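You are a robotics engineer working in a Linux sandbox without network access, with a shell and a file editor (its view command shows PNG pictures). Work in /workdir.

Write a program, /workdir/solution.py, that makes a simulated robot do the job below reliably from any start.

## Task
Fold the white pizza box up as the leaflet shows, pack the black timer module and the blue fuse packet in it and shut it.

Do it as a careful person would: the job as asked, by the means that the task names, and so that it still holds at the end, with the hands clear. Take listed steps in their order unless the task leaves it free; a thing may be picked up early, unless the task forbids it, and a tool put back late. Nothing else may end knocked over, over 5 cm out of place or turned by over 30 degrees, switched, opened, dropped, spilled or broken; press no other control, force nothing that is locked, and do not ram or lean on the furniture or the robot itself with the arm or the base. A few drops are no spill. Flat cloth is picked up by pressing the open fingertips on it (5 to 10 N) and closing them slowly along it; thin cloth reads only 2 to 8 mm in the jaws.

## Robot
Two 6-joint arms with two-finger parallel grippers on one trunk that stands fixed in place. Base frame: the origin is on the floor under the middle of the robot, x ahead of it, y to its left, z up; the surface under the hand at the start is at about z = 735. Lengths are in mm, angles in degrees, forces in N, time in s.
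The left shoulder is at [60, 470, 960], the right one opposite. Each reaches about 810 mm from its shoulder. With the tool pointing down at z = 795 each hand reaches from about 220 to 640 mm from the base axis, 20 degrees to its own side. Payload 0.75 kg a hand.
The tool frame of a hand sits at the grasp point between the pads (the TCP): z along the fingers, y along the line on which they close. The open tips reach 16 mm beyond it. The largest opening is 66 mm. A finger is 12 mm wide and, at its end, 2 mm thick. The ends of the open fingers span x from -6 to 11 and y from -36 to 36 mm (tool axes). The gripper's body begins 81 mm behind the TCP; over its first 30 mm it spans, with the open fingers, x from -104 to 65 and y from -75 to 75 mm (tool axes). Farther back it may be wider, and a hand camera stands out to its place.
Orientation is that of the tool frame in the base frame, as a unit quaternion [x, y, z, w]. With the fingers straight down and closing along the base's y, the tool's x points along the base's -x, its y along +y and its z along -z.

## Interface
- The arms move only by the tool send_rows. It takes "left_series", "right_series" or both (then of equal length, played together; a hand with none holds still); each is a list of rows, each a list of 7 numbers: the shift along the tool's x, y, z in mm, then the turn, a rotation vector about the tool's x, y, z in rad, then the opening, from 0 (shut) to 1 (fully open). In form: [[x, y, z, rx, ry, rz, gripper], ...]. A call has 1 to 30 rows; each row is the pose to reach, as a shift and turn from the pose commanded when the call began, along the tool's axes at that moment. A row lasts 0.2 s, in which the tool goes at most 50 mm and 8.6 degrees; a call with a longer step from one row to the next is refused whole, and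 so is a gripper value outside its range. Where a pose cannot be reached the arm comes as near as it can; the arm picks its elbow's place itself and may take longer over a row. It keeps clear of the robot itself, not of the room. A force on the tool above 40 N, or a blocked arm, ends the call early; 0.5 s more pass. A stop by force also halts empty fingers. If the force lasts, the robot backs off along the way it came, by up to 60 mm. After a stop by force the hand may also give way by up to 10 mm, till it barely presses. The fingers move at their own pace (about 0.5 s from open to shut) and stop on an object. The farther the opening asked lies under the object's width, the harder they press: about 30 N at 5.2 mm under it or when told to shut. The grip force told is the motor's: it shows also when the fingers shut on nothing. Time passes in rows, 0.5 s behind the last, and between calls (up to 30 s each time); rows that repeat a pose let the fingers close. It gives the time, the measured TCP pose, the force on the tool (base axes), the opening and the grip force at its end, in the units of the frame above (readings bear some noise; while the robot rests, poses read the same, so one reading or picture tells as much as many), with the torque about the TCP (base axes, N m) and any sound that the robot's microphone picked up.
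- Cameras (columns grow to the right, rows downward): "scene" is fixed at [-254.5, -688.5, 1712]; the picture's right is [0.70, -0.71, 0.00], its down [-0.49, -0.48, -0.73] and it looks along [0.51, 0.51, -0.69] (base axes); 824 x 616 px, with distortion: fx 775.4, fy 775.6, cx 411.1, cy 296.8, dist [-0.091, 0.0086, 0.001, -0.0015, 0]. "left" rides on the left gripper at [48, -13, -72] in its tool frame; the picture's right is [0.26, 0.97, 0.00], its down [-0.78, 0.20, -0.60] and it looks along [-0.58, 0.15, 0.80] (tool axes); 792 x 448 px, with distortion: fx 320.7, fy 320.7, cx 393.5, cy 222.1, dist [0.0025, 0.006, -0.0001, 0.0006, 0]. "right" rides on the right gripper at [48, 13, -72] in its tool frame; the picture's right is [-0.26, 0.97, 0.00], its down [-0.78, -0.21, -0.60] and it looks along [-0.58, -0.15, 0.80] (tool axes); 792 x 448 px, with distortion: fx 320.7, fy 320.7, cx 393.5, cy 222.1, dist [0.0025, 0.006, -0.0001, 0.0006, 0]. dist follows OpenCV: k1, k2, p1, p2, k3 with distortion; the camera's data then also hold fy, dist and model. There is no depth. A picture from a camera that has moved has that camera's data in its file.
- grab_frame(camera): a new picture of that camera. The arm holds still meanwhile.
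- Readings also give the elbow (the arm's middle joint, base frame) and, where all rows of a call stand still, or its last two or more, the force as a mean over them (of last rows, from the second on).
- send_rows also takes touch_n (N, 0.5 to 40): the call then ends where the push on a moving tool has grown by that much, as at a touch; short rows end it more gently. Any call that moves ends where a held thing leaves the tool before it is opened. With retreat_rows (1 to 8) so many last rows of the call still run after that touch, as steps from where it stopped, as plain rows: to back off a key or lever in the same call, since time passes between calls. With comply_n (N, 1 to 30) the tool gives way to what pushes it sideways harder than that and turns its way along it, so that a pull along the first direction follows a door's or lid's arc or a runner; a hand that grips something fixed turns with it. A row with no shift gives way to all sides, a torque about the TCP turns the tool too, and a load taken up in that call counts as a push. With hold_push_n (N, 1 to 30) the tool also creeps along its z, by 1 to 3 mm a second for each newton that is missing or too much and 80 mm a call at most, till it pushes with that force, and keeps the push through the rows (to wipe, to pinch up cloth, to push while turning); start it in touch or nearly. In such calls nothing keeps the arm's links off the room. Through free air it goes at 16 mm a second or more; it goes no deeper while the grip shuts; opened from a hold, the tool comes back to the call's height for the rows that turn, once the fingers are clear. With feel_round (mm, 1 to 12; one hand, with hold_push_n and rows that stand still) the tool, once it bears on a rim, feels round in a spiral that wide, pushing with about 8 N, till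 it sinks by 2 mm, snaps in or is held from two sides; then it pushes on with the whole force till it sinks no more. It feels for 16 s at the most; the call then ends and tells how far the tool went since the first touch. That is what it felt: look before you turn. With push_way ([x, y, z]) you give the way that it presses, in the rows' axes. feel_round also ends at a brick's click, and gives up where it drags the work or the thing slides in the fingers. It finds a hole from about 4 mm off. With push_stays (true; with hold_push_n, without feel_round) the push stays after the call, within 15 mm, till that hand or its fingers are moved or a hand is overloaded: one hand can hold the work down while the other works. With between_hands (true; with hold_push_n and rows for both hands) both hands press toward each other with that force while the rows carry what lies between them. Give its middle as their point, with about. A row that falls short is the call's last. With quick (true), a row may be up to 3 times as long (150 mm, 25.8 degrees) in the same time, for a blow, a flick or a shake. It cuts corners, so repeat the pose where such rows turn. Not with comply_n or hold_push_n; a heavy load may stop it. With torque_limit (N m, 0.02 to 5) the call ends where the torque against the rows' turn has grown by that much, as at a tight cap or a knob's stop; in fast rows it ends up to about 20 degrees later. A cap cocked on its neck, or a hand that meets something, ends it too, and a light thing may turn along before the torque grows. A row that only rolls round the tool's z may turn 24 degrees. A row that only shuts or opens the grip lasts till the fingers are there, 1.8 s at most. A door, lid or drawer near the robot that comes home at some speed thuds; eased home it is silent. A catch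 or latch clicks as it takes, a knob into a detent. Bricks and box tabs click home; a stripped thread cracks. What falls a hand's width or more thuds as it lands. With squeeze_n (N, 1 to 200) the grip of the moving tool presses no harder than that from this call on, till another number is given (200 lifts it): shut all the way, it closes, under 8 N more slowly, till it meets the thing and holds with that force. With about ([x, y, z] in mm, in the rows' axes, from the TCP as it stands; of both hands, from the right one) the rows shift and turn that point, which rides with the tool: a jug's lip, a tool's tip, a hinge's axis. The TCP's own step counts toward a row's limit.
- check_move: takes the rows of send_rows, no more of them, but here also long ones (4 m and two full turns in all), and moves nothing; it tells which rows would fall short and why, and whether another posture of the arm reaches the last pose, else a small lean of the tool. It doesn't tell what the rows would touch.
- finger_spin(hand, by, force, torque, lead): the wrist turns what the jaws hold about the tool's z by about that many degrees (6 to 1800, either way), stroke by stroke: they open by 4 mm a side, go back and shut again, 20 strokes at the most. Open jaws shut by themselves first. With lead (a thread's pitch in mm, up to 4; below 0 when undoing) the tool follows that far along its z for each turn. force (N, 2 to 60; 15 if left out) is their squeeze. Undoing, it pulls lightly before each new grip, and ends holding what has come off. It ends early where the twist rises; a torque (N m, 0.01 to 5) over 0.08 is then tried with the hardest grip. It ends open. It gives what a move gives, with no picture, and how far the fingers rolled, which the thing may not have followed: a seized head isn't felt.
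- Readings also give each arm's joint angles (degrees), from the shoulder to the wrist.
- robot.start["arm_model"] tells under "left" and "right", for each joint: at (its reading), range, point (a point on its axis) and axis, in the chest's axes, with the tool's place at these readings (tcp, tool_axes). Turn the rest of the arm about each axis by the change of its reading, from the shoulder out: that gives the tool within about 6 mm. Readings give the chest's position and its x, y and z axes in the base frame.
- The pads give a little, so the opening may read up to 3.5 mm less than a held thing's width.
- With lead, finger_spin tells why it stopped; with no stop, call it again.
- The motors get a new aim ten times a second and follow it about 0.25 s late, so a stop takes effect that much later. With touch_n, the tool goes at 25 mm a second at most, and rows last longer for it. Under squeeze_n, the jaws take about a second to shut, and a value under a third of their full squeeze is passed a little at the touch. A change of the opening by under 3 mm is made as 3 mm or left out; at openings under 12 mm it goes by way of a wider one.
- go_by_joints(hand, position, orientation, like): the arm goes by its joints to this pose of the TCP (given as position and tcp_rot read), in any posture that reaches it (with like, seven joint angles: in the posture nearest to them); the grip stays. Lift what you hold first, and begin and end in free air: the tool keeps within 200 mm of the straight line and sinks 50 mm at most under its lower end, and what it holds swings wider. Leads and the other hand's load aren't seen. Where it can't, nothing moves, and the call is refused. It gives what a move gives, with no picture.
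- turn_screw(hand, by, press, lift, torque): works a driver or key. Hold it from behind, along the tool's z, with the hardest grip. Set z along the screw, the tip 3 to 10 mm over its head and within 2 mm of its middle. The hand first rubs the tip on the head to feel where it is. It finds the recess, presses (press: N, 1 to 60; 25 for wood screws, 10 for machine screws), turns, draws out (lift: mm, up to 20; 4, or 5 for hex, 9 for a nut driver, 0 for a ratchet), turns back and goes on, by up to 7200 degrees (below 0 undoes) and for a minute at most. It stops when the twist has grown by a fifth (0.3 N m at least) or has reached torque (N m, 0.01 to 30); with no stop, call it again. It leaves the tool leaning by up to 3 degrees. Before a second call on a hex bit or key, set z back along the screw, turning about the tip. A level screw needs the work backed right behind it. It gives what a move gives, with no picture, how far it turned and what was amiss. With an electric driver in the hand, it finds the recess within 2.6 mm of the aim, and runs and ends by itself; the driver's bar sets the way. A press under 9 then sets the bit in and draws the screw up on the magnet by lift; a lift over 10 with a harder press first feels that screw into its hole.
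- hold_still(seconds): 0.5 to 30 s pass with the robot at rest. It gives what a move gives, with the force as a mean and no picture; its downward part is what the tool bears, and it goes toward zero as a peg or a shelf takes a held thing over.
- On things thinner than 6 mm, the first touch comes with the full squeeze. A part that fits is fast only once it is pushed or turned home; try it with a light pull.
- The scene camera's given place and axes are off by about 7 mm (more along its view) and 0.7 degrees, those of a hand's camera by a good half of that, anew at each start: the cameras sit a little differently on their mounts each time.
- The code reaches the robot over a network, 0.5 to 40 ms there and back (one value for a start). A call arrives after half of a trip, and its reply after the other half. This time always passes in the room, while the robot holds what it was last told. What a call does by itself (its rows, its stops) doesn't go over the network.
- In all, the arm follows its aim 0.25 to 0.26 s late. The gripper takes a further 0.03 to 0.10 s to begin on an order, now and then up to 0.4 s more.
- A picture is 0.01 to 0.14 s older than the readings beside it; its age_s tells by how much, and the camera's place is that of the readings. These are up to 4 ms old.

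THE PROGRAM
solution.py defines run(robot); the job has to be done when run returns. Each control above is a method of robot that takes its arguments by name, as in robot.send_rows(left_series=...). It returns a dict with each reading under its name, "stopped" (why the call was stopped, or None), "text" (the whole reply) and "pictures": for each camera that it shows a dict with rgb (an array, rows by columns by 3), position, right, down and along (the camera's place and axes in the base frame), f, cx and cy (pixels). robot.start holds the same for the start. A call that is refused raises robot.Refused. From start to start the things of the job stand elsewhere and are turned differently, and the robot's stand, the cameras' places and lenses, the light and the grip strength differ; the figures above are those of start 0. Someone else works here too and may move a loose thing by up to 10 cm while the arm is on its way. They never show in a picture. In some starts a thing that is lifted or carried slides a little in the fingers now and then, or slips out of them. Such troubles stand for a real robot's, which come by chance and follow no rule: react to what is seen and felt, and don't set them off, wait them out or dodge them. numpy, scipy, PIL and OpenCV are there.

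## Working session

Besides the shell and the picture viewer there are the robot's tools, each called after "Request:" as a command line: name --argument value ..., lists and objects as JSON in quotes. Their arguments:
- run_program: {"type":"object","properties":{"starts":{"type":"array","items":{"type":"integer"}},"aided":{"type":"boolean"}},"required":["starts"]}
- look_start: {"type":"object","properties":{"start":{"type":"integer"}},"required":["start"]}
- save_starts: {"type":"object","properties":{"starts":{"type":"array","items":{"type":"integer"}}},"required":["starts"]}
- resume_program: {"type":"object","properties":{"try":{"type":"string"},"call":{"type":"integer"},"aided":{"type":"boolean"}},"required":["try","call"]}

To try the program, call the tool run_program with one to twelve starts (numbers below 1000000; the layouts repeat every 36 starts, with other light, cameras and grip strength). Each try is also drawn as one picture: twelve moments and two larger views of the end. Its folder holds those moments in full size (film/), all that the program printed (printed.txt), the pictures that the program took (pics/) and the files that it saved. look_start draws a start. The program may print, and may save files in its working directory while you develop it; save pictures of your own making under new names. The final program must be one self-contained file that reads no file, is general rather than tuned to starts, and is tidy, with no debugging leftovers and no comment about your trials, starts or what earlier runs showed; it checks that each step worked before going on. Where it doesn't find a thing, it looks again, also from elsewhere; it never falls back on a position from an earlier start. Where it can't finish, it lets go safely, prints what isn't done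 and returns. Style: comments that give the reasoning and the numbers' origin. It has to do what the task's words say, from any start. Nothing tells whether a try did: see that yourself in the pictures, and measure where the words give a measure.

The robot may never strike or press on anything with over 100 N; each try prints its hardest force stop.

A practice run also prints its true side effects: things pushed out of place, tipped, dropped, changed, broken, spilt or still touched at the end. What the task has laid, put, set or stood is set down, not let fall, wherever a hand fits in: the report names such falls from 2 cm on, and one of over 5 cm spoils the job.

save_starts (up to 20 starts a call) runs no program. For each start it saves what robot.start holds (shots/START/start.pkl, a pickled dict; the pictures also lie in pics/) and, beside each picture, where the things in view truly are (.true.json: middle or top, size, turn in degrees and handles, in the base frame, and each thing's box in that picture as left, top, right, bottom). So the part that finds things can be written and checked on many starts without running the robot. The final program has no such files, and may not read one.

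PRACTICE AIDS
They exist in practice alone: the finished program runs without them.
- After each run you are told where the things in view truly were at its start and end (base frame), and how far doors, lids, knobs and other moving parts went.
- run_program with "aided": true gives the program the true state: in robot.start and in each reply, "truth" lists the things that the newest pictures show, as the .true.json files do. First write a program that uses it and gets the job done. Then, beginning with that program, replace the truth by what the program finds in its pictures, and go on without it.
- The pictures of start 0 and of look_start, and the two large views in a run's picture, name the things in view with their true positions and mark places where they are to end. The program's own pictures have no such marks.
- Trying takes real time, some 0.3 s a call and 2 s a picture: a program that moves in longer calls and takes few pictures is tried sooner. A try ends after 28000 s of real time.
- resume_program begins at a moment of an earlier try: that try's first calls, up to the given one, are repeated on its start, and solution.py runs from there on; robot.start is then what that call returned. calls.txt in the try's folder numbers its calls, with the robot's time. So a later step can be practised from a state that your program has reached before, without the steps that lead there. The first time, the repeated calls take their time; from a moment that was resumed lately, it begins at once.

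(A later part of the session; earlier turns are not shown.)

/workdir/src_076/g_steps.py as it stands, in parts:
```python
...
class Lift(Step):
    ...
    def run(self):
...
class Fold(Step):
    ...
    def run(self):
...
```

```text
The box is folded, packed and shut.

start 428: the program ran to its end; ended at 1244 s after 562 calls; force stops 0; side effects: none; picture: runs/076_start428/film.png
truly, at the start (base frame, mm): white pizza box middle [398.0, 32.0, 736.0], turned 19.0 degrees; black timer module middle [391.0, -266.0, 752.0], turned 103.0 degrees; white pizza box inside top [397.0, 33.0, 738.0], turned 19.0 degrees; blue fuse packet middle [469.0, -247.0, 752.0], turned 103.0 degrees; small goods board middle [435.0, -255.0, 739.0], turned 103.0 degrees; white pizza box left back ear middle [264.0, 73.0, 736.0], turned to 0.0 degrees (shut 90.0, open 0.0); white pizza box left lid wing middle [247.0, 153.0, 736.0], turned to 0.0 degrees (shut 90.0, open 0.0); white pizza box left side middle [291.0, -5.0, 736.0], turned to 0.0 degrees (shut 90.0, open 0.0); white pizza box back wall middle [370.0, 110.0, 736.0], turned to -0.0 degrees (shut 90.0, open 0.0); white pizza box lid middle [345.0, 184.0, 736.0], turned to -0.0 degrees (shut 90.0, open 0.0); yellow towel middle [609.0, -437.0, 759.0], its own corners [[627.0, -353.0, 738.0], [683.0, -443.0, 740.0], [641.0, -587.0, 748.0], [632.0, -372.0, 775.0]], 24% lying open; white pizza box left front ear middle [319.0, -86.0, 736.0], turned to -0.0 degrees (shut 90.0, open 0.0); white pizza box inner wall middle [441.0, -93.0, 736.0], turned to -0.0 degrees (shut 90.0, open 0.0); white pizza box lid flap middle [321.0, 254.0, 736.0], turned to 0.0 degrees (shut 90.0, open 0.0); white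 pizza box front wall middle [425.0, -47.0, 736.0], turned to -0.0 degrees (shut 90.0, open 0.0); white pizza box wall top middle [433.0, -70.0, 736.0], turned to -0.0 degrees (shut 90.0, open 0.0)
truly, at the end (base frame, mm): white pizza box middle [347.0, 19.0, 736.0], turned 160.0 degrees; white pizza box inside top [347.0, 17.0, 738.0], turned 160.0 degrees; white pizza box wall top middle [367.0, 74.0, 780.0], turned to 80.6 degrees (shut 90.0, open 0.0); white pizza box right front ear middle [307.0, 96.0, 758.0], turned to 89.5 degrees (shut 90.0, open 0.0); white pizza box lid middle [345.0, 12.0, 776.0], turned to 96.0 degrees (shut 90.0, open 0.0); white pizza box inner wall middle [366.0, 70.0, 759.0], turned to 98.3 degrees (shut 90.0, open 0.0); white pizza box front wall middle [369.0, 77.0, 758.0], turned to 89.4 degrees (shut 90.0, open 0.0); white pizza box right lid wing middle [265.0, 43.0, 760.0], turned to 94.6 degrees (shut 90.0, open 0.0); white pizza box right side middle [261.0, 50.0, 758.0], turned to 89.8 degrees (shut 90.0, open 0.0); white pizza box lid flap middle [365.0, 66.0, 756.0], turned to 83.6 degrees (shut 90.0, open 0.0); white pizza box back wall middle [326.0, -40.0, 758.0], turned to 87.4 degrees (shut 90.0, open 0.0); white pizza box right back ear middle [264.0, -13.0, 758.0], turned to 89.4 degrees (shut 90.0, open 0.0); white pizza box left lid wing middle [425.0, -15.0, 760.0], turned to 98.5 degrees (shut 90.0, open 0.0); white pizza box left side middle [433.0, -12.0, 758.0], turned to 89.8 degrees (shut 90.0, open 0.0); small goods board middle [435.0, -255.0, 739.0], turned 103.0 degrees
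truly, parts that move: white pizza box left back ear turns from 90 (shut) to 0 (open) degrees: 0 at the start, -19.7 to 152.2 on the way, 89.6 at the end; white pizza box left lid wing turns from 90 (shut) to 0 (open) degrees: 0 at the start, 0 to 166.8 on the way, 98.5 at the end; white pizza box left side turns from 90 (shut) to 0 (open) degrees: 0 at the start, 0 to 143 on the way, 89.8 at the end; white pizza box back wall turns from 90 (shut) to 0 (open) degrees: -0 at the start, -2.1 to 90.6 on the way, 87.4 at the end; white pizza box lid turns from 90 (shut) to 0 (open) degrees: -0 at the start, -0.2 to 96 on the way, 96 at the end; white pizza box left front ear turns from 90 (shut) to 0 (open) degrees: -0 at the start, -19.7 to 145.2 on the way, 89.5 at the end; white pizza box inner wall turns from 90 (shut) to 0 (open) degrees: -0 at the start, -0 to 119.1 on the way, 98.3 at the end; white pizza box lid flap turns from 90 (shut) to 0 (open) degrees: 0 at the start, -0.1 to 105.3 on the way, 83.6 at the end
Next: lift side-
Next: lift side+
Next: fold side-
Next: fold side+
Next: ear front ear+
Next: ear front ear-
Next: ear back ear-
Next: ear back ear+
Next: tip front
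Next: roll front
Next: tip flap
Next: fold flap
Next: tip wing-
Next: tip wing+
Next: fold wing+
Next: fold wing-
Next: raise back
Next: pack timer module
Next: pack fuse packet
Next: shut lid
The box is folded, packed and shut.

start 431: the program ran to its end; ended at 1389 s after 629 calls; force stops 0; side effects: none; picture: runs/076_start431/film.png
truly, at the start (base frame, mm): white pizza box middle [453.0, 4.0, 736.0], turned 4.0 degrees; black timer module middle [319.0, -232.0, 752.0], turned 78.0 degrees; white pizza box inside top [453.0, 6.0, 738.0], turned 4.0 degrees; blue fuse packet middle [397.0, -248.0, 752.0], turned 78.0 degrees; small goods board middle [363.0, -241.0, 739.0], turned 78.0 degrees; white pizza box left back ear middle [335.0, 78.0, 736.0], turned to 0.0 degrees (shut 90.0, open 0.0); white pizza box left side middle [340.0, -4.0, 736.0], turned to 0.0 degrees (shut 90.0, open 0.0); white pizza box left lid wing middle [339.0, 160.0, 736.0], turned to 0.0 degrees (shut 90.0, open 0.0); white pizza box back wall middle [447.0, 87.0, 736.0], turned to -0.0 degrees (shut 90.0, open 0.0); white pizza box inner wall middle [462.0, -128.0, 736.0], turned to 0.0 degrees (shut 90.0, open 0.0); white pizza box lid middle [442.0, 165.0, 736.0], turned to -0.0 degrees (shut 90.0, open 0.0); white pizza box wall top middle [461.0, -104.0, 736.0], turned to -0.0 degrees (shut 90.0, open 0.0); white pizza box left front ear middle [346.0, -89.0, 736.0], turned to -0.0 degrees (shut 90.0, open 0.0); yellow towel middle [609.0, -437.0, 759.0], its own corners [[627.0, -353.0, 738.0], [683.0, -443.0, 740.0], [641.0, -587.0, 748.0], [632.0, -372.0, 775.0]], 24% lying open; white pizza box front wall middle [459.0, -79.0, 736.0],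 turned to -0.0 degrees (shut 90.0, open 0.0); white pizza box lid flap middle [436.0, 238.0, 736.0], turned to 0.0 degrees (shut 90.0, open 0.0)
truly, at the end (base frame, mm): white pizza box inside top [369.0, -35.0, 738.0], turned 1.0 degrees; white pizza box wall top middle [370.0, -95.0, 780.0], turned to 81.6 degrees (shut 90.0, open 0.0); white pizza box lid middle [368.0, -30.0, 776.0], turned to 95.9 degrees (shut 90.0, open 0.0); white pizza box inner wall middle [370.0, -91.0, 759.0], turned to 97.3 degrees (shut 90.0, open 0.0); white pizza box front wall middle [370.0, -98.0, 758.0], turned to 89.4 degrees (shut 90.0, open 0.0); white pizza box lid flap middle [370.0, -87.0, 756.0], turned to 83.6 degrees (shut 90.0, open 0.0); white pizza box back wall middle [367.0, 26.0, 758.0], turned to 87.4 degrees (shut 90.0, open 0.0); white pizza box left lid wing middle [283.0, -33.0, 760.0], turned to 96.3 degrees (shut 90.0, open 0.0); white pizza box left side middle [277.0, -38.0, 758.0], turned to 89.8 degrees (shut 90.0, open 0.0); white pizza box right lid wing middle [453.0, -30.0, 760.0], turned to 98.4 degrees (shut 90.0, open 0.0); white pizza box right side middle [460.0, -35.0, 758.0], turned to 90.1 degrees (shut 90.0, open 0.0); small goods board middle [363.0, -241.0, 739.0], turned 79.0 degrees; box leaflet middle [739.0, 64.0, 868.0], turned -88.0 degrees
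truly, parts that move: white pizza box left back ear turns from 90 (shut) to 0 (open) degrees: 0 at the start, -16.9 to 152.4 on the way, 89.3 at the end; white pizza box left side turns from 90 (shut) to 0 (open) degrees: 0 at the start, 0 to 142 on the way, 89.8 at the end; white pizza box left lid wing turns from 90 (shut) to 0 (open) degrees: 0 at the start, 0 to 163.1 on the way, 96.3 at the end; white pizza box back wall turns from 90 (shut) to 0 (open) degrees: -0 at the start, -1.8 to 90.6 on the way, 87.4 at the end; white pizza box inner wall turns from 90 (shut) to 0 (open) degrees: 0 at the start, 0 to 119.8 on the way, 97.3 at the end; white pizza box lid turns from 90 (shut) to 0 (open) degrees: -0 at the start, -0.2 to 95.9 on the way, 95.9 at the end; white pizza box wall top turns from 90 (shut) to 0 (open) degrees: -0 at the start, -0.1 to 81.8 on the way, 81.6 at the end; white pizza box left front ear turns from 90 (shut) to 0 (open) degrees: -0 at the start, -17 to 146.1 on the way, 89.5 at the end
Next: lift side-
Next: lift side-
Next: lift side+
Next: fold side-
Next: fold side+
Next: ear front ear+
Next: ear front ear-
Next: ear back ear-
Next: ear back ear+
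Next: tip front
Next: roll front
Next: tip flap
Next: fold flap
Next: tip wing-
Next: tip wing+
Next: fold wing+
Next: fold wing-
Next: ear back ear+
Next: raise back
Next: pack timer module
That went wrong: stopped in row 7 (right hand): the held thing left the tool; the commanded pose is now the measured one
Next: pack timer module
Next: pack fuse packet
Next: shut lid
The box is folded, packed and shut.
```

```bash
cd /workdir && cmp solution.py final_076.py && cat tmp/t80.py && python3 tmp/t80.py 076 "{380:(362,-51),383:(396,-41),400:(356,-58),403:(367,-12),407:(349,48),410:(361,-58),414:(327,19),417:(371,-36),421:(370,-32),424:(395,-35),428:(347,17),431:(369,-35)}" && cp tmp/o.png tmp/o76.png; python3 tmp/t80.py 075 "{362:(366,-40),365:(399,-36),368:(403,-19),371:(363,-38),374:(338,17),377:(446,-17),386:(376,-34),389:(438,44),392:(390,-38),395:(367,-57)}" && cp tmp/o.png tmp/o75.png
```

```text
import sys,glob,json,cv2,numpy as np
# last look before the lid was closed, and the last look of all, for each try of a run
def crop(p,c):
    j=json.load(open(p[:-3]+'json'));im=cv2.imread(p);d=np.array(c)-j['position'];z=d@j['along']
    x,y=j['f']*(d@j['right'])/z+j['cx'],j['f']*(d@j['down'])/z+j['cy'];k=200/(j['f']*290/z)
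    return cv2.warpAffine(im,np.array([[k,0,100-k*x],[0,k,100-k*y]]),(200,200))
C=eval(sys.argv[2]);rows=[]
for s,c in C.items():
    P=sorted(glob.glob(f'runs/{sys.argv[1]}_start{s}/pics/*.png'),key=lambda p:int(p.split('/')[-1].split('_')[0]))
    r=np.hstack([crop(P[i],[*c,760]) for i in(-8,-7,-2,-1)]);cv2.putText(r,str(s),(4,18),0,.6,(0,0,255),2);rows.append(r)
if len(rows)%2: rows.append(rows[0]*0)
cv2.imwrite('tmp/o.png',np.vstack([np.hstack(rows[i:i+2]) for i in range(0,len(rows),2)]))
```

View /workdir/tmp/o76.png

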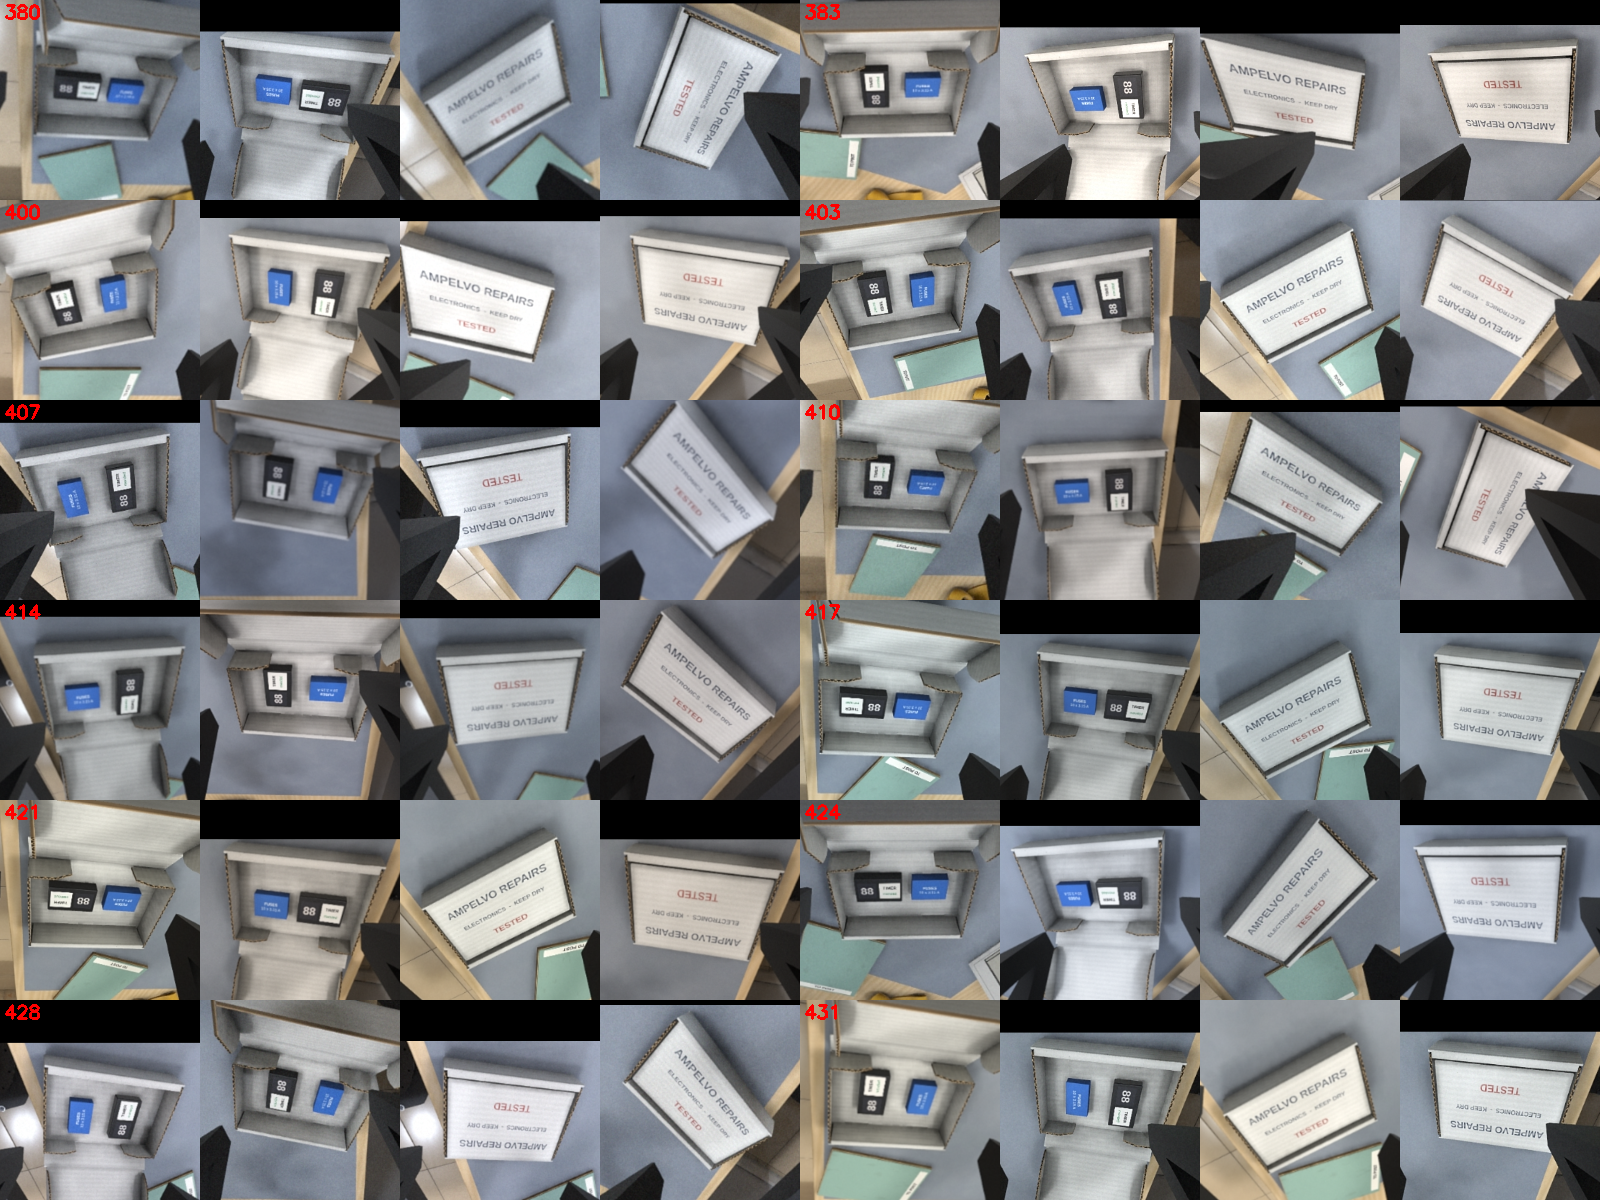

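View /workdir/tmp/o75.png

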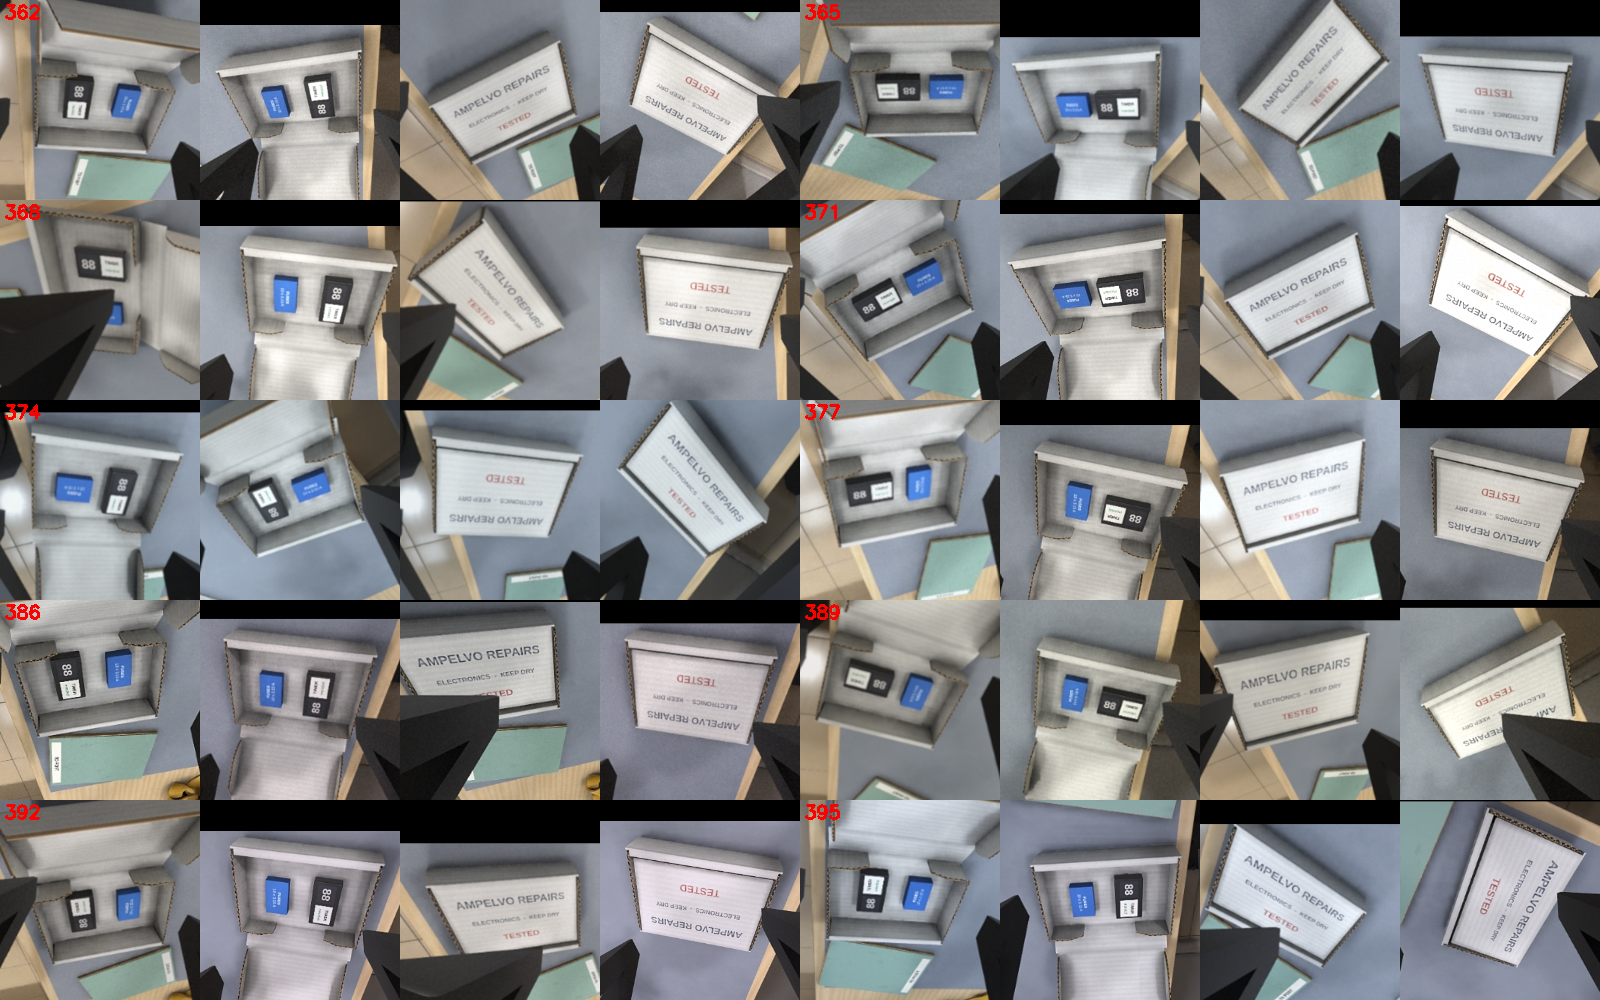

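```bash
cd /workdir && cat > tmp/t125.py <<'E'
import sys,glob,cv2,numpy as np
T=[]
for run,k0,k1 in(('076_start407',-38,-12),('076_start424',-30,-14)):
    P=sorted(glob.glob(f'runs/{run}/pics/*.png'),key=lambda p:int(p.split('/')[-1].split('_')[0]))[k0:k1]
    for p in P:
        if 'right' in p:
            im=cv2.resize(cv2.imread(p),(264,149),interpolation=cv2.INTER_AREA);cv2.putText(im,run[-3:]+' '+p.split('/')[-1][:3],(3,14),0,.5,(0,0,255),1);T.append(im)
    while len(T)%6:T.append(T[0]*0)
cv2.imwrite('tmp/o.png',np.vstack([np.hstack(T[i:i+6]) for i in range(0,len(T),6)]))
E
python3 tmp/t125.py
```

```text
(no output)
```

View /workdir/tmp/o.png

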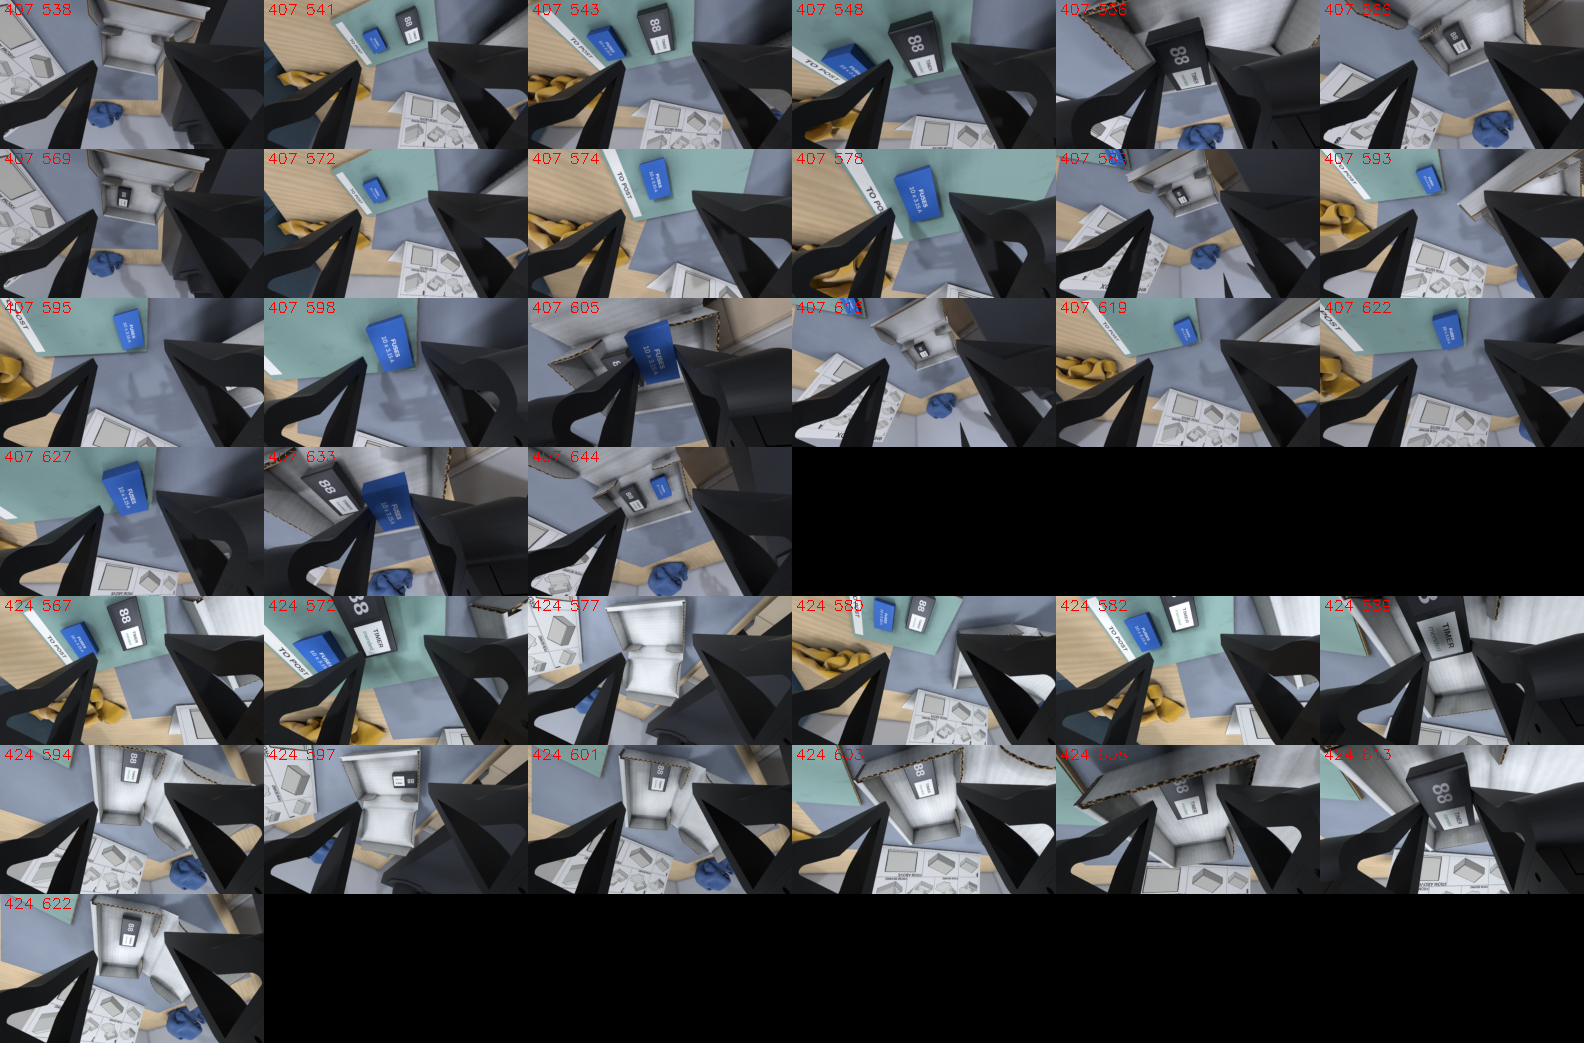

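Request:
run_program --starts '[432,434,437,440,442,445,448,451,456,459,462,465]'

```text
start 432: the program ran to its end; ended at 1375 s after 622 calls; force stops 0; side effects: none; picture: runs/077_start432/film.png
truly, at the start (base frame, mm): white pizza box middle [403.0, -40.0, 736.0], turned -6.0 degrees; black timer module middle [387.0, -299.0, 752.0], turned -108.0 degrees; white pizza box inside top [403.0, -38.0, 738.0], turned -6.0 degrees; blue fuse packet middle [311.0, -273.0, 752.0], turned -108.0 degrees; small goods board middle [345.0, -284.0, 739.0], turned -108.0 degrees; yellow towel middle [559.0, -437.0, 759.0], its own corners [[577.0, -353.0, 738.0], [633.0, -443.0, 740.0], [591.0, -587.0, 748.0], [582.0, -372.0, 775.0]], 24% lying open; white pizza box inner wall middle [388.0, -171.0, 736.0], turned to 0.0 degrees (shut 90.0, open 0.0); white pizza box left back ear middle [300.0, 55.0, 736.0], turned to 0.0 degrees (shut 90.0, open 0.0); white pizza box left side middle [291.0, -27.0, 736.0], turned to 0.0 degrees (shut 90.0, open 0.0); white pizza box wall top middle [391.0, -147.0, 736.0], turned to -0.0 degrees (shut 90.0, open 0.0); white pizza box left lid wing middle [320.0, 135.0, 736.0], turned to 0.0 degrees (shut 90.0, open 0.0); white pizza box back wall middle [413.0, 43.0, 736.0], turned to -0.0 degrees (shut 90.0, open 0.0); white pizza box left front ear middle [281.0, -112.0, 736.0], turned to -0.0 degrees (shut 90.0, open 0.0); white pizza box front wall middle [394.0, -122.0, 736.0], turned to -0.0 degrees (shut 90.0, open 0.0); white pizza box right front ear middle [506.0, -137.0, 736.0], turned to -0.0 degrees (shut 90.0, open 0.0); white pizza box lid middle [421.0, 121.0, 736.0], turned to -0.0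 degrees (shut 90.0, open 0.0)
truly, at the end (base frame, mm): white pizza box middle [322.0, -79.0, 736.0], turned 2.0 degrees; white pizza box inside top [322.0, -78.0, 738.0], turned 2.0 degrees; white pizza box wall top middle [324.0, -138.0, 780.0], turned to 79.5 degrees (shut 90.0, open 0.0); white pizza box left front ear middle [260.0, -140.0, 758.0], turned to 89.6 degrees (shut 90.0, open 0.0); white pizza box left lid wing middle [237.0, -77.0, 761.0], turned to 99.5 degrees (shut 90.0, open 0.0); white pizza box left side middle [230.0, -83.0, 758.0], turned to 89.8 degrees (shut 90.0, open 0.0); white pizza box lid middle [322.0, -72.0, 776.0], turned to 96.0 degrees (shut 90.0, open 0.0); white pizza box inner wall middle [324.0, -134.0, 760.0], turned to 99.4 degrees (shut 90.0, open 0.0); white pizza box front wall middle [324.0, -141.0, 758.0], turned to 89.4 degrees (shut 90.0, open 0.0); white pizza box lid flap middle [324.0, -129.0, 756.0], turned to 83.5 degrees (shut 90.0, open 0.0); white pizza box left back ear middle [253.0, -23.0, 758.0], turned to 89.3 degrees (shut 90.0, open 0.0); white pizza box back wall middle [320.0, -17.0, 758.0], turned to 87.3 degrees (shut 90.0, open 0.0); white pizza box right lid wing middle [409.0, -71.0, 760.0], turned to 90.1 degrees (shut 90.0, open 0.0); white pizza box right side middle [413.0, -76.0, 758.0], turned to 89.8 degrees (shut 90.0, open 0.0); small goods board middle [345.0, -284.0, 739.0], turned -108.0 degrees
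truly, parts that move: white pizza box inner wall turns from 90 (shut) to 0 (open) degrees: 0 at the start, 0 to 120.8 on the way, 99.4 at the end; white pizza box left back ear turns from 90 (shut) to 0 (open) degrees: 0 at the start, -10 to 153.4 on the way, 89.3 at the end; white pizza box left side turns from 90 (shut) to 0 (open) degrees: 0 at the start, 0 to 138.7 on the way, 89.8 at the end; white pizza box wall top turns from 90 (shut) to 0 (open) degrees: -0 at the start, -0.1 to 79.6 on the way, 79.5 at the end; white pizza box left lid wing turns from 90 (shut) to 0 (open) degrees: 0 at the start, 0 to 168.9 on the way, 99.5 at the end; white pizza box back wall turns from 90 (shut) to 0 (open) degrees: -0 at the start, -1.5 to 90.6 on the way, 87.3 at the end; white pizza box left front ear turns from 90 (shut) to 0 (open) degrees: -0 at the start, -10 to 146.6 on the way, 89.6 at the end; white pizza box front wall turns from 90 (shut) to 0 (open) degrees: -0 at the start, -2.1 to 91.9 on the way, 89.4 at the end
Next: lift side-
Next: lift side+
Next: fold side-
Next: fold side+
Next: ear front ear+
Next: ear front ear-
Next: ear back ear-
Next: ear back ear+
Next: tip front
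Next: roll front
Next: tip flap
Next: fold flap
Next: tip wing-
Next: tip wing+
Next: tip wing+
Next: fold wing+
Next: fold wing-
Next: raise back
Next: pack timer module
Next: pack fuse packet
Next: shut lid
The box is folded, packed and shut.

start 434: the program ran to its end; ended at 1276 s after 576 calls; force stops 0; side effects: none; picture: runs/077_start434/film.png
truly, at the start (base frame, mm): white pizza box middle [464.0, 36.0, 736.0], turned 9.0 degrees; black timer module middle [484.0, -236.0, 752.0], turned -95.0 degrees; white pizza box inside top [464.0, 38.0, 738.0], turned 9.0 degrees; blue fuse packet middle [404.0, -229.0, 752.0], turned -95.0 degrees; small goods board middle [439.0, -232.0, 739.0], turned -95.0 degrees; white pizza box back wall middle [451.0, 119.0, 736.0], turned to -0.0 degrees (shut 90.0, open 0.0); white pizza box left back ear middle [340.0, 100.0, 736.0], turned to 0.0 degrees (shut 90.0, open 0.0); white pizza box lid middle [439.0, 196.0, 736.0], turned to -0.0 degrees (shut 90.0, open 0.0); white pizza box left lid wing middle [337.0, 182.0, 736.0], turned to 0.0 degrees (shut 90.0, open 0.0); white pizza box left side middle [352.0, 19.0, 736.0], turned to 0.0 degrees (shut 90.0, open 0.0); white pizza box lid flap middle [427.0, 268.0, 736.0], turned to 0.0 degrees (shut 90.0, open 0.0); white pizza box right lid wing middle [540.0, 214.0, 736.0], turned to 0.0 degrees (shut 90.0, open 0.0); white pizza box right back ear middle [563.0, 136.0, 736.0], turned to 0.0 degrees (shut 90.0, open 0.0); white pizza box inner wall middle [485.0, -95.0, 736.0], turned to 0.0 degrees (shut 90.0, open 0.0); white pizza box left front ear middle [366.0, -65.0, 736.0], turned to -0.0 degrees (shut 90.0, open 0.0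); white pizza box wall top middle [481.0, -70.0, 736.0], turned to -0.0 degrees (shut 90.0, open 0.0)
truly, at the end (base frame, mm): white pizza box inside top [382.0, -39.0, 738.0], turned 19.0 degrees; white pizza box wall top middle [401.0, -96.0, 780.0], turned to 81.5 degrees (shut 90.0, open 0.0); white pizza box lid middle [380.0, -34.0, 776.0], turned to 96.0 degrees (shut 90.0, open 0.0); white pizza box inner wall middle [400.0, -92.0, 759.0], turned to 97.4 degrees (shut 90.0, open 0.0); white pizza box front wall middle [402.0, -99.0, 758.0], turned to 89.4 degrees (shut 90.0, open 0.0); white pizza box lid flap middle [399.0, -88.0, 756.0], turned to 83.6 degrees (shut 90.0, open 0.0); white pizza box left lid wing middle [298.0, -63.0, 760.0], turned to 90.2 degrees (shut 90.0, open 0.0); white pizza box left side middle [296.0, -70.0, 758.0], turned to 91.3 degrees (shut 90.0, open 0.0); white pizza box back wall middle [362.0, 19.0, 758.0], turned to 87.3 degrees (shut 90.0, open 0.0); white pizza box right lid wing middle [461.0, -8.0, 760.0], turned to 96.9 degrees (shut 90.0, open 0.0); small goods board middle [439.0, -233.0, 739.0], turned -95.0 degrees; white pizza box right side middle [469.0, -11.0, 758.0], turned to 89.7 degrees (shut 90.0, open 0.0)
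truly, parts that move: white pizza box back wall turns from 90 (shut) to 0 (open) degrees: -0 at the start, -2 to 90.6 on the way, 87.3 at the end; white pizza box left back ear turns from 90 (shut) to 0 (open) degrees: 0 at the start, -18.4 to 152.4 on the way, 90 at the end; white pizza box lid turns from 90 (shut) to 0 (open) degrees: -0 at the start, -0.1 to 96 on the way, 96 at the end; white pizza box left lid wing turns from 90 (shut) to 0 (open) degrees: 0 at the start, 0 to 154.4 on the way, 90.2 at the end; white pizza box left side turns from 90 (shut) to 0 (open) degrees: 0 at the start, 0 to 142.5 on the way, 91.3 at the end; white pizza box lid flap turns from 90 (shut) to 0 (open) degrees: 0 at the start, -0.1 to 105.1 on the way, 83.6 at the end; white pizza box right lid wing turns from 90 (shut) to 0 (open) degrees: 0 at the start, 0 to 164.6 on the way, 96.9 at the end; white pizza box right back ear turns from 90 (shut) to 0 (open) degrees: 0 at the start, -7.8 to 152.2 on the way, 89.4 at the end
Next: lift side-
Next: lift side+
Next: fold side-
Next: fold side+
Next: ear front ear+
Next: ear front ear-
Next: ear back ear-
Next: ear back ear+
Next: tip front
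Next: roll front
Next: tip flap
Next: fold flap
Next: tip wing-
Next: tip wing+
Next: fold wing+
Next: fold wing-
Next: raise back
Next: pack timer module
That went wrong: the timer module is no longer where it was
Next: pack timer module
That went wrong: something is in the way of the fingers
Next: pack timer module
Next: pack fuse packet
Next: shut lid
The box is folded, packed and shut.

start 437: the program ran to its end; ended at 1286 s after 554 calls; force stops 0; side effects: none; picture: runs/077_start437/film.png
truly, at the start (base frame, mm): white pizza box middle [389.0, 1.0, 736.0], turned -2.0 degrees; black timer module middle [470.0, -244.0, 752.0], turned -94.0 degrees; white pizza box inside top [389.0, 2.0, 738.0], turned -2.0 degrees; blue fuse packet middle [390.0, -239.0, 752.0], turned -94.0 degrees; white pizza box back wall middle [392.0, 84.0, 736.0], turned to -0.0 degrees (shut 90.0, open 0.0); white pizza box left back ear middle [279.0, 87.0, 736.0], turned to 0.0 degrees (shut 90.0, open 0.0); white pizza box left side middle [276.0, 5.0, 736.0], turned to 0.0 degrees (shut 90.0, open 0.0); white pizza box lid middle [395.0, 162.0, 736.0], turned to -0.0 degrees (shut 90.0, open 0.0); white pizza box left lid wing middle [292.0, 168.0, 736.0], turned to 0.0 degrees (shut 90.0, open 0.0); white pizza box right back ear middle [505.0, 79.0, 736.0], turned to 0.0 degrees (shut 90.0, open 0.0); white pizza box front wall middle [386.0, -82.0, 736.0], turned to -0.0 degrees (shut 90.0, open 0.0); white pizza box lid flap middle [397.0, 235.0, 736.0], turned to 0.0 degrees (shut 90.0, open 0.0); white pizza box left front ear middle [273.0, -80.0, 736.0], turned to -0.0 degrees (shut 90.0, open 0.0); white pizza box right lid wing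 middle [497.0, 161.0, 736.0], turned to 0.0 degrees (shut 90.0, open 0.0); white pizza box right side middle [502.0, -3.0, 736.0], turned to 0.0 degrees (shut 90.0, open 0.0); white pizza box wall top middle [385.0, -107.0, 736.0], turned to -0.0 degrees (shut 90.0, open 0.0)
truly, at the end (base frame, mm): white pizza box middle [399.0, -36.0, 736.0], turned 26.0 degrees; white pizza box inside top [398.0, -34.0, 738.0], turned 26.0 degrees; white pizza box wall top middle [424.0, -88.0, 780.0], turned to 84.0 degrees (shut 90.0, open 0.0); white pizza box left lid wing middle [320.0, -68.0, 761.0], turned to 99.1 degrees (shut 90.0, open 0.0); white pizza box lid middle [396.0, -29.0, 776.0], turned to 95.9 degrees (shut 90.0, open 0.0); white pizza box left side middle [316.0, -75.0, 758.0], turned to 89.7 degrees (shut 90.0, open 0.0); white pizza box inner wall middle [422.0, -85.0, 759.0], turned to 95.0 degrees (shut 90.0, open 0.0); white pizza box front wall middle [425.0, -91.0, 758.0], turned to 89.3 degrees (shut 90.0, open 0.0); white pizza box lid flap middle [420.0, -81.0, 756.0], turned to 83.6 degrees (shut 90.0, open 0.0); white pizza box left back ear middle [313.0, -12.0, 758.0], turned to 89.4 degrees (shut 90.0, open 0.0); white pizza box right front ear middle [482.0, -60.0, 758.0], turned to 89.5 degrees (shut 90.0, open 0.0); white pizza box back wall middle [371.0, 21.0, 758.0], turned to 87.4 degrees (shut 90.0, open 0.0); small goods board middle [425.0, -241.0, 739.0], turned -94.0 degrees; white pizza box right lid wing middle [472.0, 6.0, 761.0], turned to 99.6 degrees (shut 90.0, open 0.0); white pizza box right side middle [481.0, 4.0, 758.0], turned to 89.7 degrees (shut 90.0, open 0.0); yellow towel middle [609.0, -437.0, 759.0], its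 own corners [[627.0, -353.0, 738.0], [683.0, -443.0, 740.0], [641.0, -587.0, 748.0], [632.0, -372.0, 775.0]], 24% lying open
truly, parts that move: white pizza box back wall turns from 90 (shut) to 0 (open) degrees: -0 at the start, -2.5 to 90.6 on the way, 87.4 at the end; white pizza box left back ear turns from 90 (shut) to 0 (open) degrees: 0 at the start, -22.9 to 152.2 on the way, 89.4 at the end; white pizza box left side turns from 90 (shut) to 0 (open) degrees: 0 at the start, 0 to 144.2 on the way, 89.7 at the end; white pizza box lid turns from 90 (shut) to 0 (open) degrees: -0 at the start, -0.3 to 95.9 on the way, 95.9 at the end; white pizza box left lid wing turns from 90 (shut) to 0 (open) degrees: 0 at the start, 0 to 167.5 on the way, 99.1 at the end; white pizza box right back ear turns from 90 (shut) to 0 (open) degrees: 0 at the start, -11.4 to 152.3 on the way, 89.5 at the end; white pizza box front wall turns from 90 (shut) to 0 (open) degrees: -0 at the start, -0.1 to 91.3 on the way, 89.3 at the end; white pizza box lid flap turns from 90 (shut) to 0 (open) degrees: 0 at the start, 0 to 109.5 on the way, 83.6 at the end
Next: lift side-
Next: lift side+
Next: fold side-
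Next: fold side+
Next: ear front ear+
Next: ear front ear-
Next: ear back ear-
Next: ear back ear+
Next: tip front
Next: roll front
Next: tip flap
Next: fold flap
Next: tip wing-
Next: tip wing+
Next: fold wing+
Next: fold wing-
Next: ear back ear+
Next: raise back
Next: pack timer module
Next: pack fuse packet
Next: shut lid
The box is folded, packed and shut.

start 440: the program ran to its end; ended at 1346 s after 601 calls; force stops 0; side effects: none; picture: runs/077_start440/film.png
truly, at the start (base frame, mm): white pizza box middle [438.0, 47.0, 736.0], turned -2.0 degrees; black timer module middle [412.0, -228.0, 752.0], turned 80.0 degrees; white pizza box inside top [438.0, 49.0, 738.0], turned -2.0 degrees; blue fuse packet middle [490.0, -242.0, 752.0], turned 80.0 degrees; white pizza box left back ear middle [328.0, 134.0, 736.0], turned to 0.0 degrees (shut 90.0, open 0.0); white pizza box left side middle [324.0, 52.0, 736.0], turned to 0.0 degrees (shut 90.0, open 0.0); white pizza box back wall middle [441.0, 130.0, 736.0], turned to -0.0 degrees (shut 90.0, open 0.0); white pizza box left lid wing middle [342.0, 215.0, 736.0], turned to 0.0 degrees (shut 90.0, open 0.0); white pizza box left front ear middle [321.0, -34.0, 736.0], turned to -0.0 degrees (shut 90.0, open 0.0); white pizza box lid middle [444.0, 208.0, 736.0], turned to -0.0 degrees (shut 90.0, open 0.0); white pizza box front wall middle [434.0, -36.0, 736.0], turned to -0.0 degrees (shut 90.0, open 0.0); small goods board middle [456.0, -236.0, 739.0], turned 80.0 degrees; white pizza box wall top middle [433.0, -61.0, 736.0], turned to -0.0 degrees (shut 90.0, open 0.0); white pizza box inner wall middle [432.0, -86.0, 736.0], turned to 0.0 degrees (shut 90.0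, open 0.0); white pizza box lid flap middle [448.0, 281.0, 736.0], turned to 0.0 degrees (shut 90.0, open 0.0); white pizza box right back ear middle [554.0, 125.0, 736.0], turned to 0.0 degrees (shut 90.0, open 0.0)
truly, at the end (base frame, mm): white pizza box middle [404.0, -62.0, 736.0], turned -19.0 degrees; white pizza box inside top [404.0, -60.0, 738.0], turned -19.0 degrees; white pizza box wall top middle [385.0, -117.0, 780.0], turned to 87.5 degrees (shut 90.0, open 0.0); white pizza box lid middle [406.0, -55.0, 776.0], turned to 95.9 degrees (shut 90.0, open 0.0); white pizza box front wall middle [383.0, -120.0, 758.0], turned to 89.3 degrees (shut 90.0, open 0.0); white pizza box inner wall middle [386.0, -114.0, 759.0], turned to 91.6 degrees (shut 90.0, open 0.0); white pizza box lid flap middle [387.0, -109.0, 756.0], turned to 83.7 degrees (shut 90.0, open 0.0); white pizza box left lid wing middle [325.0, -29.0, 760.0], turned to 98.5 degrees (shut 90.0, open 0.0); white pizza box left side middle [317.0, -32.0, 758.0], turned to 90.1 degrees (shut 90.0, open 0.0); white pizza box right lid wing middle [486.0, -85.0, 760.0], turned to 94.9 degrees (shut 90.0, open 0.0); white pizza box right side middle [490.0, -92.0, 758.0], turned to 89.8 degrees (shut 90.0, open 0.0); white pizza box back wall middle [424.0, -3.0, 758.0], turned to 87.4 degrees (shut 90.0, open 0.0); white pizza box left back ear middle [359.0, 15.0, 758.0], turned to 90.0 degrees (shut 90.0, open 0.0); small goods board middle [456.0, -236.0, 739.0], turned 80.0 degrees; yellow towel middle [659.0, -387.0, 759.0], its own corners [[677.0, -303.0, 738.0], [733.0, -393.0, 740.0], [691.0, -537.0, 748.0], [682.0, -322.0, 775.0]], 24% lying open
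truly, parts that move: white pizza box left back ear turns from 90 (shut) to 0 (open) degrees: 0 at the start, -14.5 to 152.2 on the way, 90 at the end; white pizza box left side turns from 90 (shut) to 0 (open) degrees: 0 at the start, 0 to 141.2 on the way, 90.1 at the end; white pizza box back wall turns from 90 (shut) to 0 (open) degrees: -0 at the start, -4.9 to 90.6 on the way, 87.4 at the end; white pizza box left lid wing turns from 90 (shut) to 0 (open) degrees: 0 at the start, 0 to 166.7 on the way, 98.5 at the end; white pizza box left front ear turns from 90 (shut) to 0 (open) degrees: -0 at the start, -14.5 to 145.6 on the way, 89.5 at the end; white pizza box lid turns from 90 (shut) to 0 (open) degrees: -0 at the start, -0.2 to 95.9 on the way, 95.9 at the end; white pizza box front wall turns from 90 (shut) to 0 (open) degrees: -0 at the start, -1 to 91 on the way, 89.3 at the end; white pizza box wall top turns from 90 (shut) to 0 (open) degrees: -0 at the start, -0.1 to 87.5 on the way, 87.5 at the end
Next: lift side-
Next: lift side+
Next: fold side-
Next: fold side+
Next: ear front ear+
Next: ear front ear-
Next: ear back ear-
Next: ear back ear+
Next: tip front
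Next: roll front
Next: tip flap
Next: fold flap
Next: tip wing-
Next: tip wing+
Next: fold wing+
Next: fold wing-
Next: raise back
Next: pack timer module
Next: pack timer module
Next: pack fuse packet
Next: shut lid
The box is folded, packed and shut.

start 442: the program ran to its end; ended at 1442 s after 643 calls; force stops 0; side effects: none; picture: runs/077_start442/film.png
truly, at the start (base frame, mm): white pizza box middle [377.0, 115.0, 736.0], turned -13.0 degrees; black timer module middle [384.0, -226.0, 752.0], turned -32.0 degrees; white pizza box inside top [377.0, 116.0, 738.0], turned -13.0 degrees; blue fuse packet middle [342.0, -294.0, 752.0], turned -32.0 degrees; white pizza box left side middle [267.0, 140.0, 736.0], turned to 0.0 degrees (shut 90.0, open 0.0); small goods board middle [360.0, -264.0, 739.0], turned -32.0 degrees; white pizza box back wall middle [396.0, 196.0, 736.0], turned to -0.0 degrees (shut 90.0, open 0.0); white pizza box front wall middle [358.0, 33.0, 736.0], turned to -0.0 degrees (shut 90.0, open 0.0); white pizza box left back ear middle [285.0, 220.0, 736.0], turned to 0.0 degrees (shut 90.0, open 0.0); white pizza box left front ear middle [248.0, 57.0, 736.0], turned to -0.0 degrees (shut 90.0, open 0.0); white pizza box wall top middle [352.0, 9.0, 736.0], turned to -0.0 degrees (shut 90.0, open 0.0); white pizza box inner wall middle [347.0, -15.0, 736.0], turned to 0.0 degrees (shut 90.0, open 0.0); white pizza box right side middle [487.0, 89.0, 736.0], turned to 0.0 degrees (shut 90.0, open 0.0); white pizza box lid middle [413.0, 272.0, 736.0], turned to -0.0 degrees (shut 90.0, open 0.0); white pizza box left lid wing middle [314.0, 297.0, 736.0], turned to 0.0 degrees (shut 90.0, open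 0.0); white pizza box right back ear middle [505.0, 170.0, 736.0], turned to 0.0 degrees (shut 90.0, open 0.0)
truly, at the end (base frame, mm): white pizza box inside top [371.0, -35.0, 738.0], turned -1.0 degrees; white pizza box wall top middle [370.0, -95.0, 780.0], turned to 84.8 degrees (shut 90.0, open 0.0); white pizza box lid middle [371.0, -30.0, 776.0], turned to 95.8 degrees (shut 90.0, open 0.0); white pizza box front wall middle [370.0, -99.0, 758.0], turned to 89.3 degrees (shut 90.0, open 0.0); white pizza box inner wall middle [371.0, -91.0, 759.0], turned to 94.3 degrees (shut 90.0, open 0.0); white pizza box lid flap middle [371.0, -87.0, 756.0], turned to 83.7 degrees (shut 90.0, open 0.0); white pizza box left lid wing middle [286.0, -31.0, 761.0], turned to 95.8 degrees (shut 90.0, open 0.0); white pizza box left side middle [279.0, -36.0, 758.0], turned to 89.8 degrees (shut 90.0, open 0.0); white pizza box right lid wing middle [458.0, -32.0, 760.0], turned to 90.9 degrees (shut 90.0, open 0.0); white pizza box right side middle [462.0, -38.0, 758.0], turned to 91.8 degrees (shut 90.0, open 0.0); white pizza box back wall middle [372.0, 26.0, 758.0], turned to 87.3 degrees (shut 90.0, open 0.0); small goods board middle [360.0, -264.0, 739.0], turned -32.0 degrees; yellow towel middle [559.0, -387.0, 759.0], its own corners [[577.0, -303.0, 738.0], [633.0, -393.0, 740.0], [591.0, -537.0, 748.0], [582.0, -322.0, 775.0]], 24% lying open; box leaflet middle [759.0, 49.0, 868.0], turned -87.0 degrees
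truly, parts that move: white pizza box left side turns from 90 (shut) to 0 (open) degrees: 0 at the start, -0.1 to 143.1 on the way, 89.8 at the end; white pizza box back wall turns from 90 (shut) to 0 (open) degrees: -0 at the start, -1.7 to 90.6 on the way, 87.3 at the end; white pizza box front wall turns from 90 (shut) to 0 (open) degrees: -0 at the start, -0.3 to 91.3 on the way, 89.3 at the end; white pizza box left back ear turns from 90 (shut) to 0 (open) degrees: 0 at the start, -19.9 to 152.9 on the way, 89.3 at the end; white pizza box left front ear turns from 90 (shut) to 0 (open) degrees: -0 at the start, -20 to 146.7 on the way, 89.5 at the end; white pizza box wall top turns from 90 (shut) to 0 (open) degrees: -0 at the start, -0 to 84.9 on the way, 84.8 at the end; white pizza box inner wall turns from 90 (shut) to 0 (open) degrees: 0 at the start, 0 to 110.2 on the way, 94.3 at the end; white pizza box right side turns from 90 (shut) to 0 (open) degrees: 0 at the start, 0 to 138 on the way, 91.8 at the end
Next: lift side-
Next: lift side-
Next: lift side+
Next: fold side-
Next: fold side+
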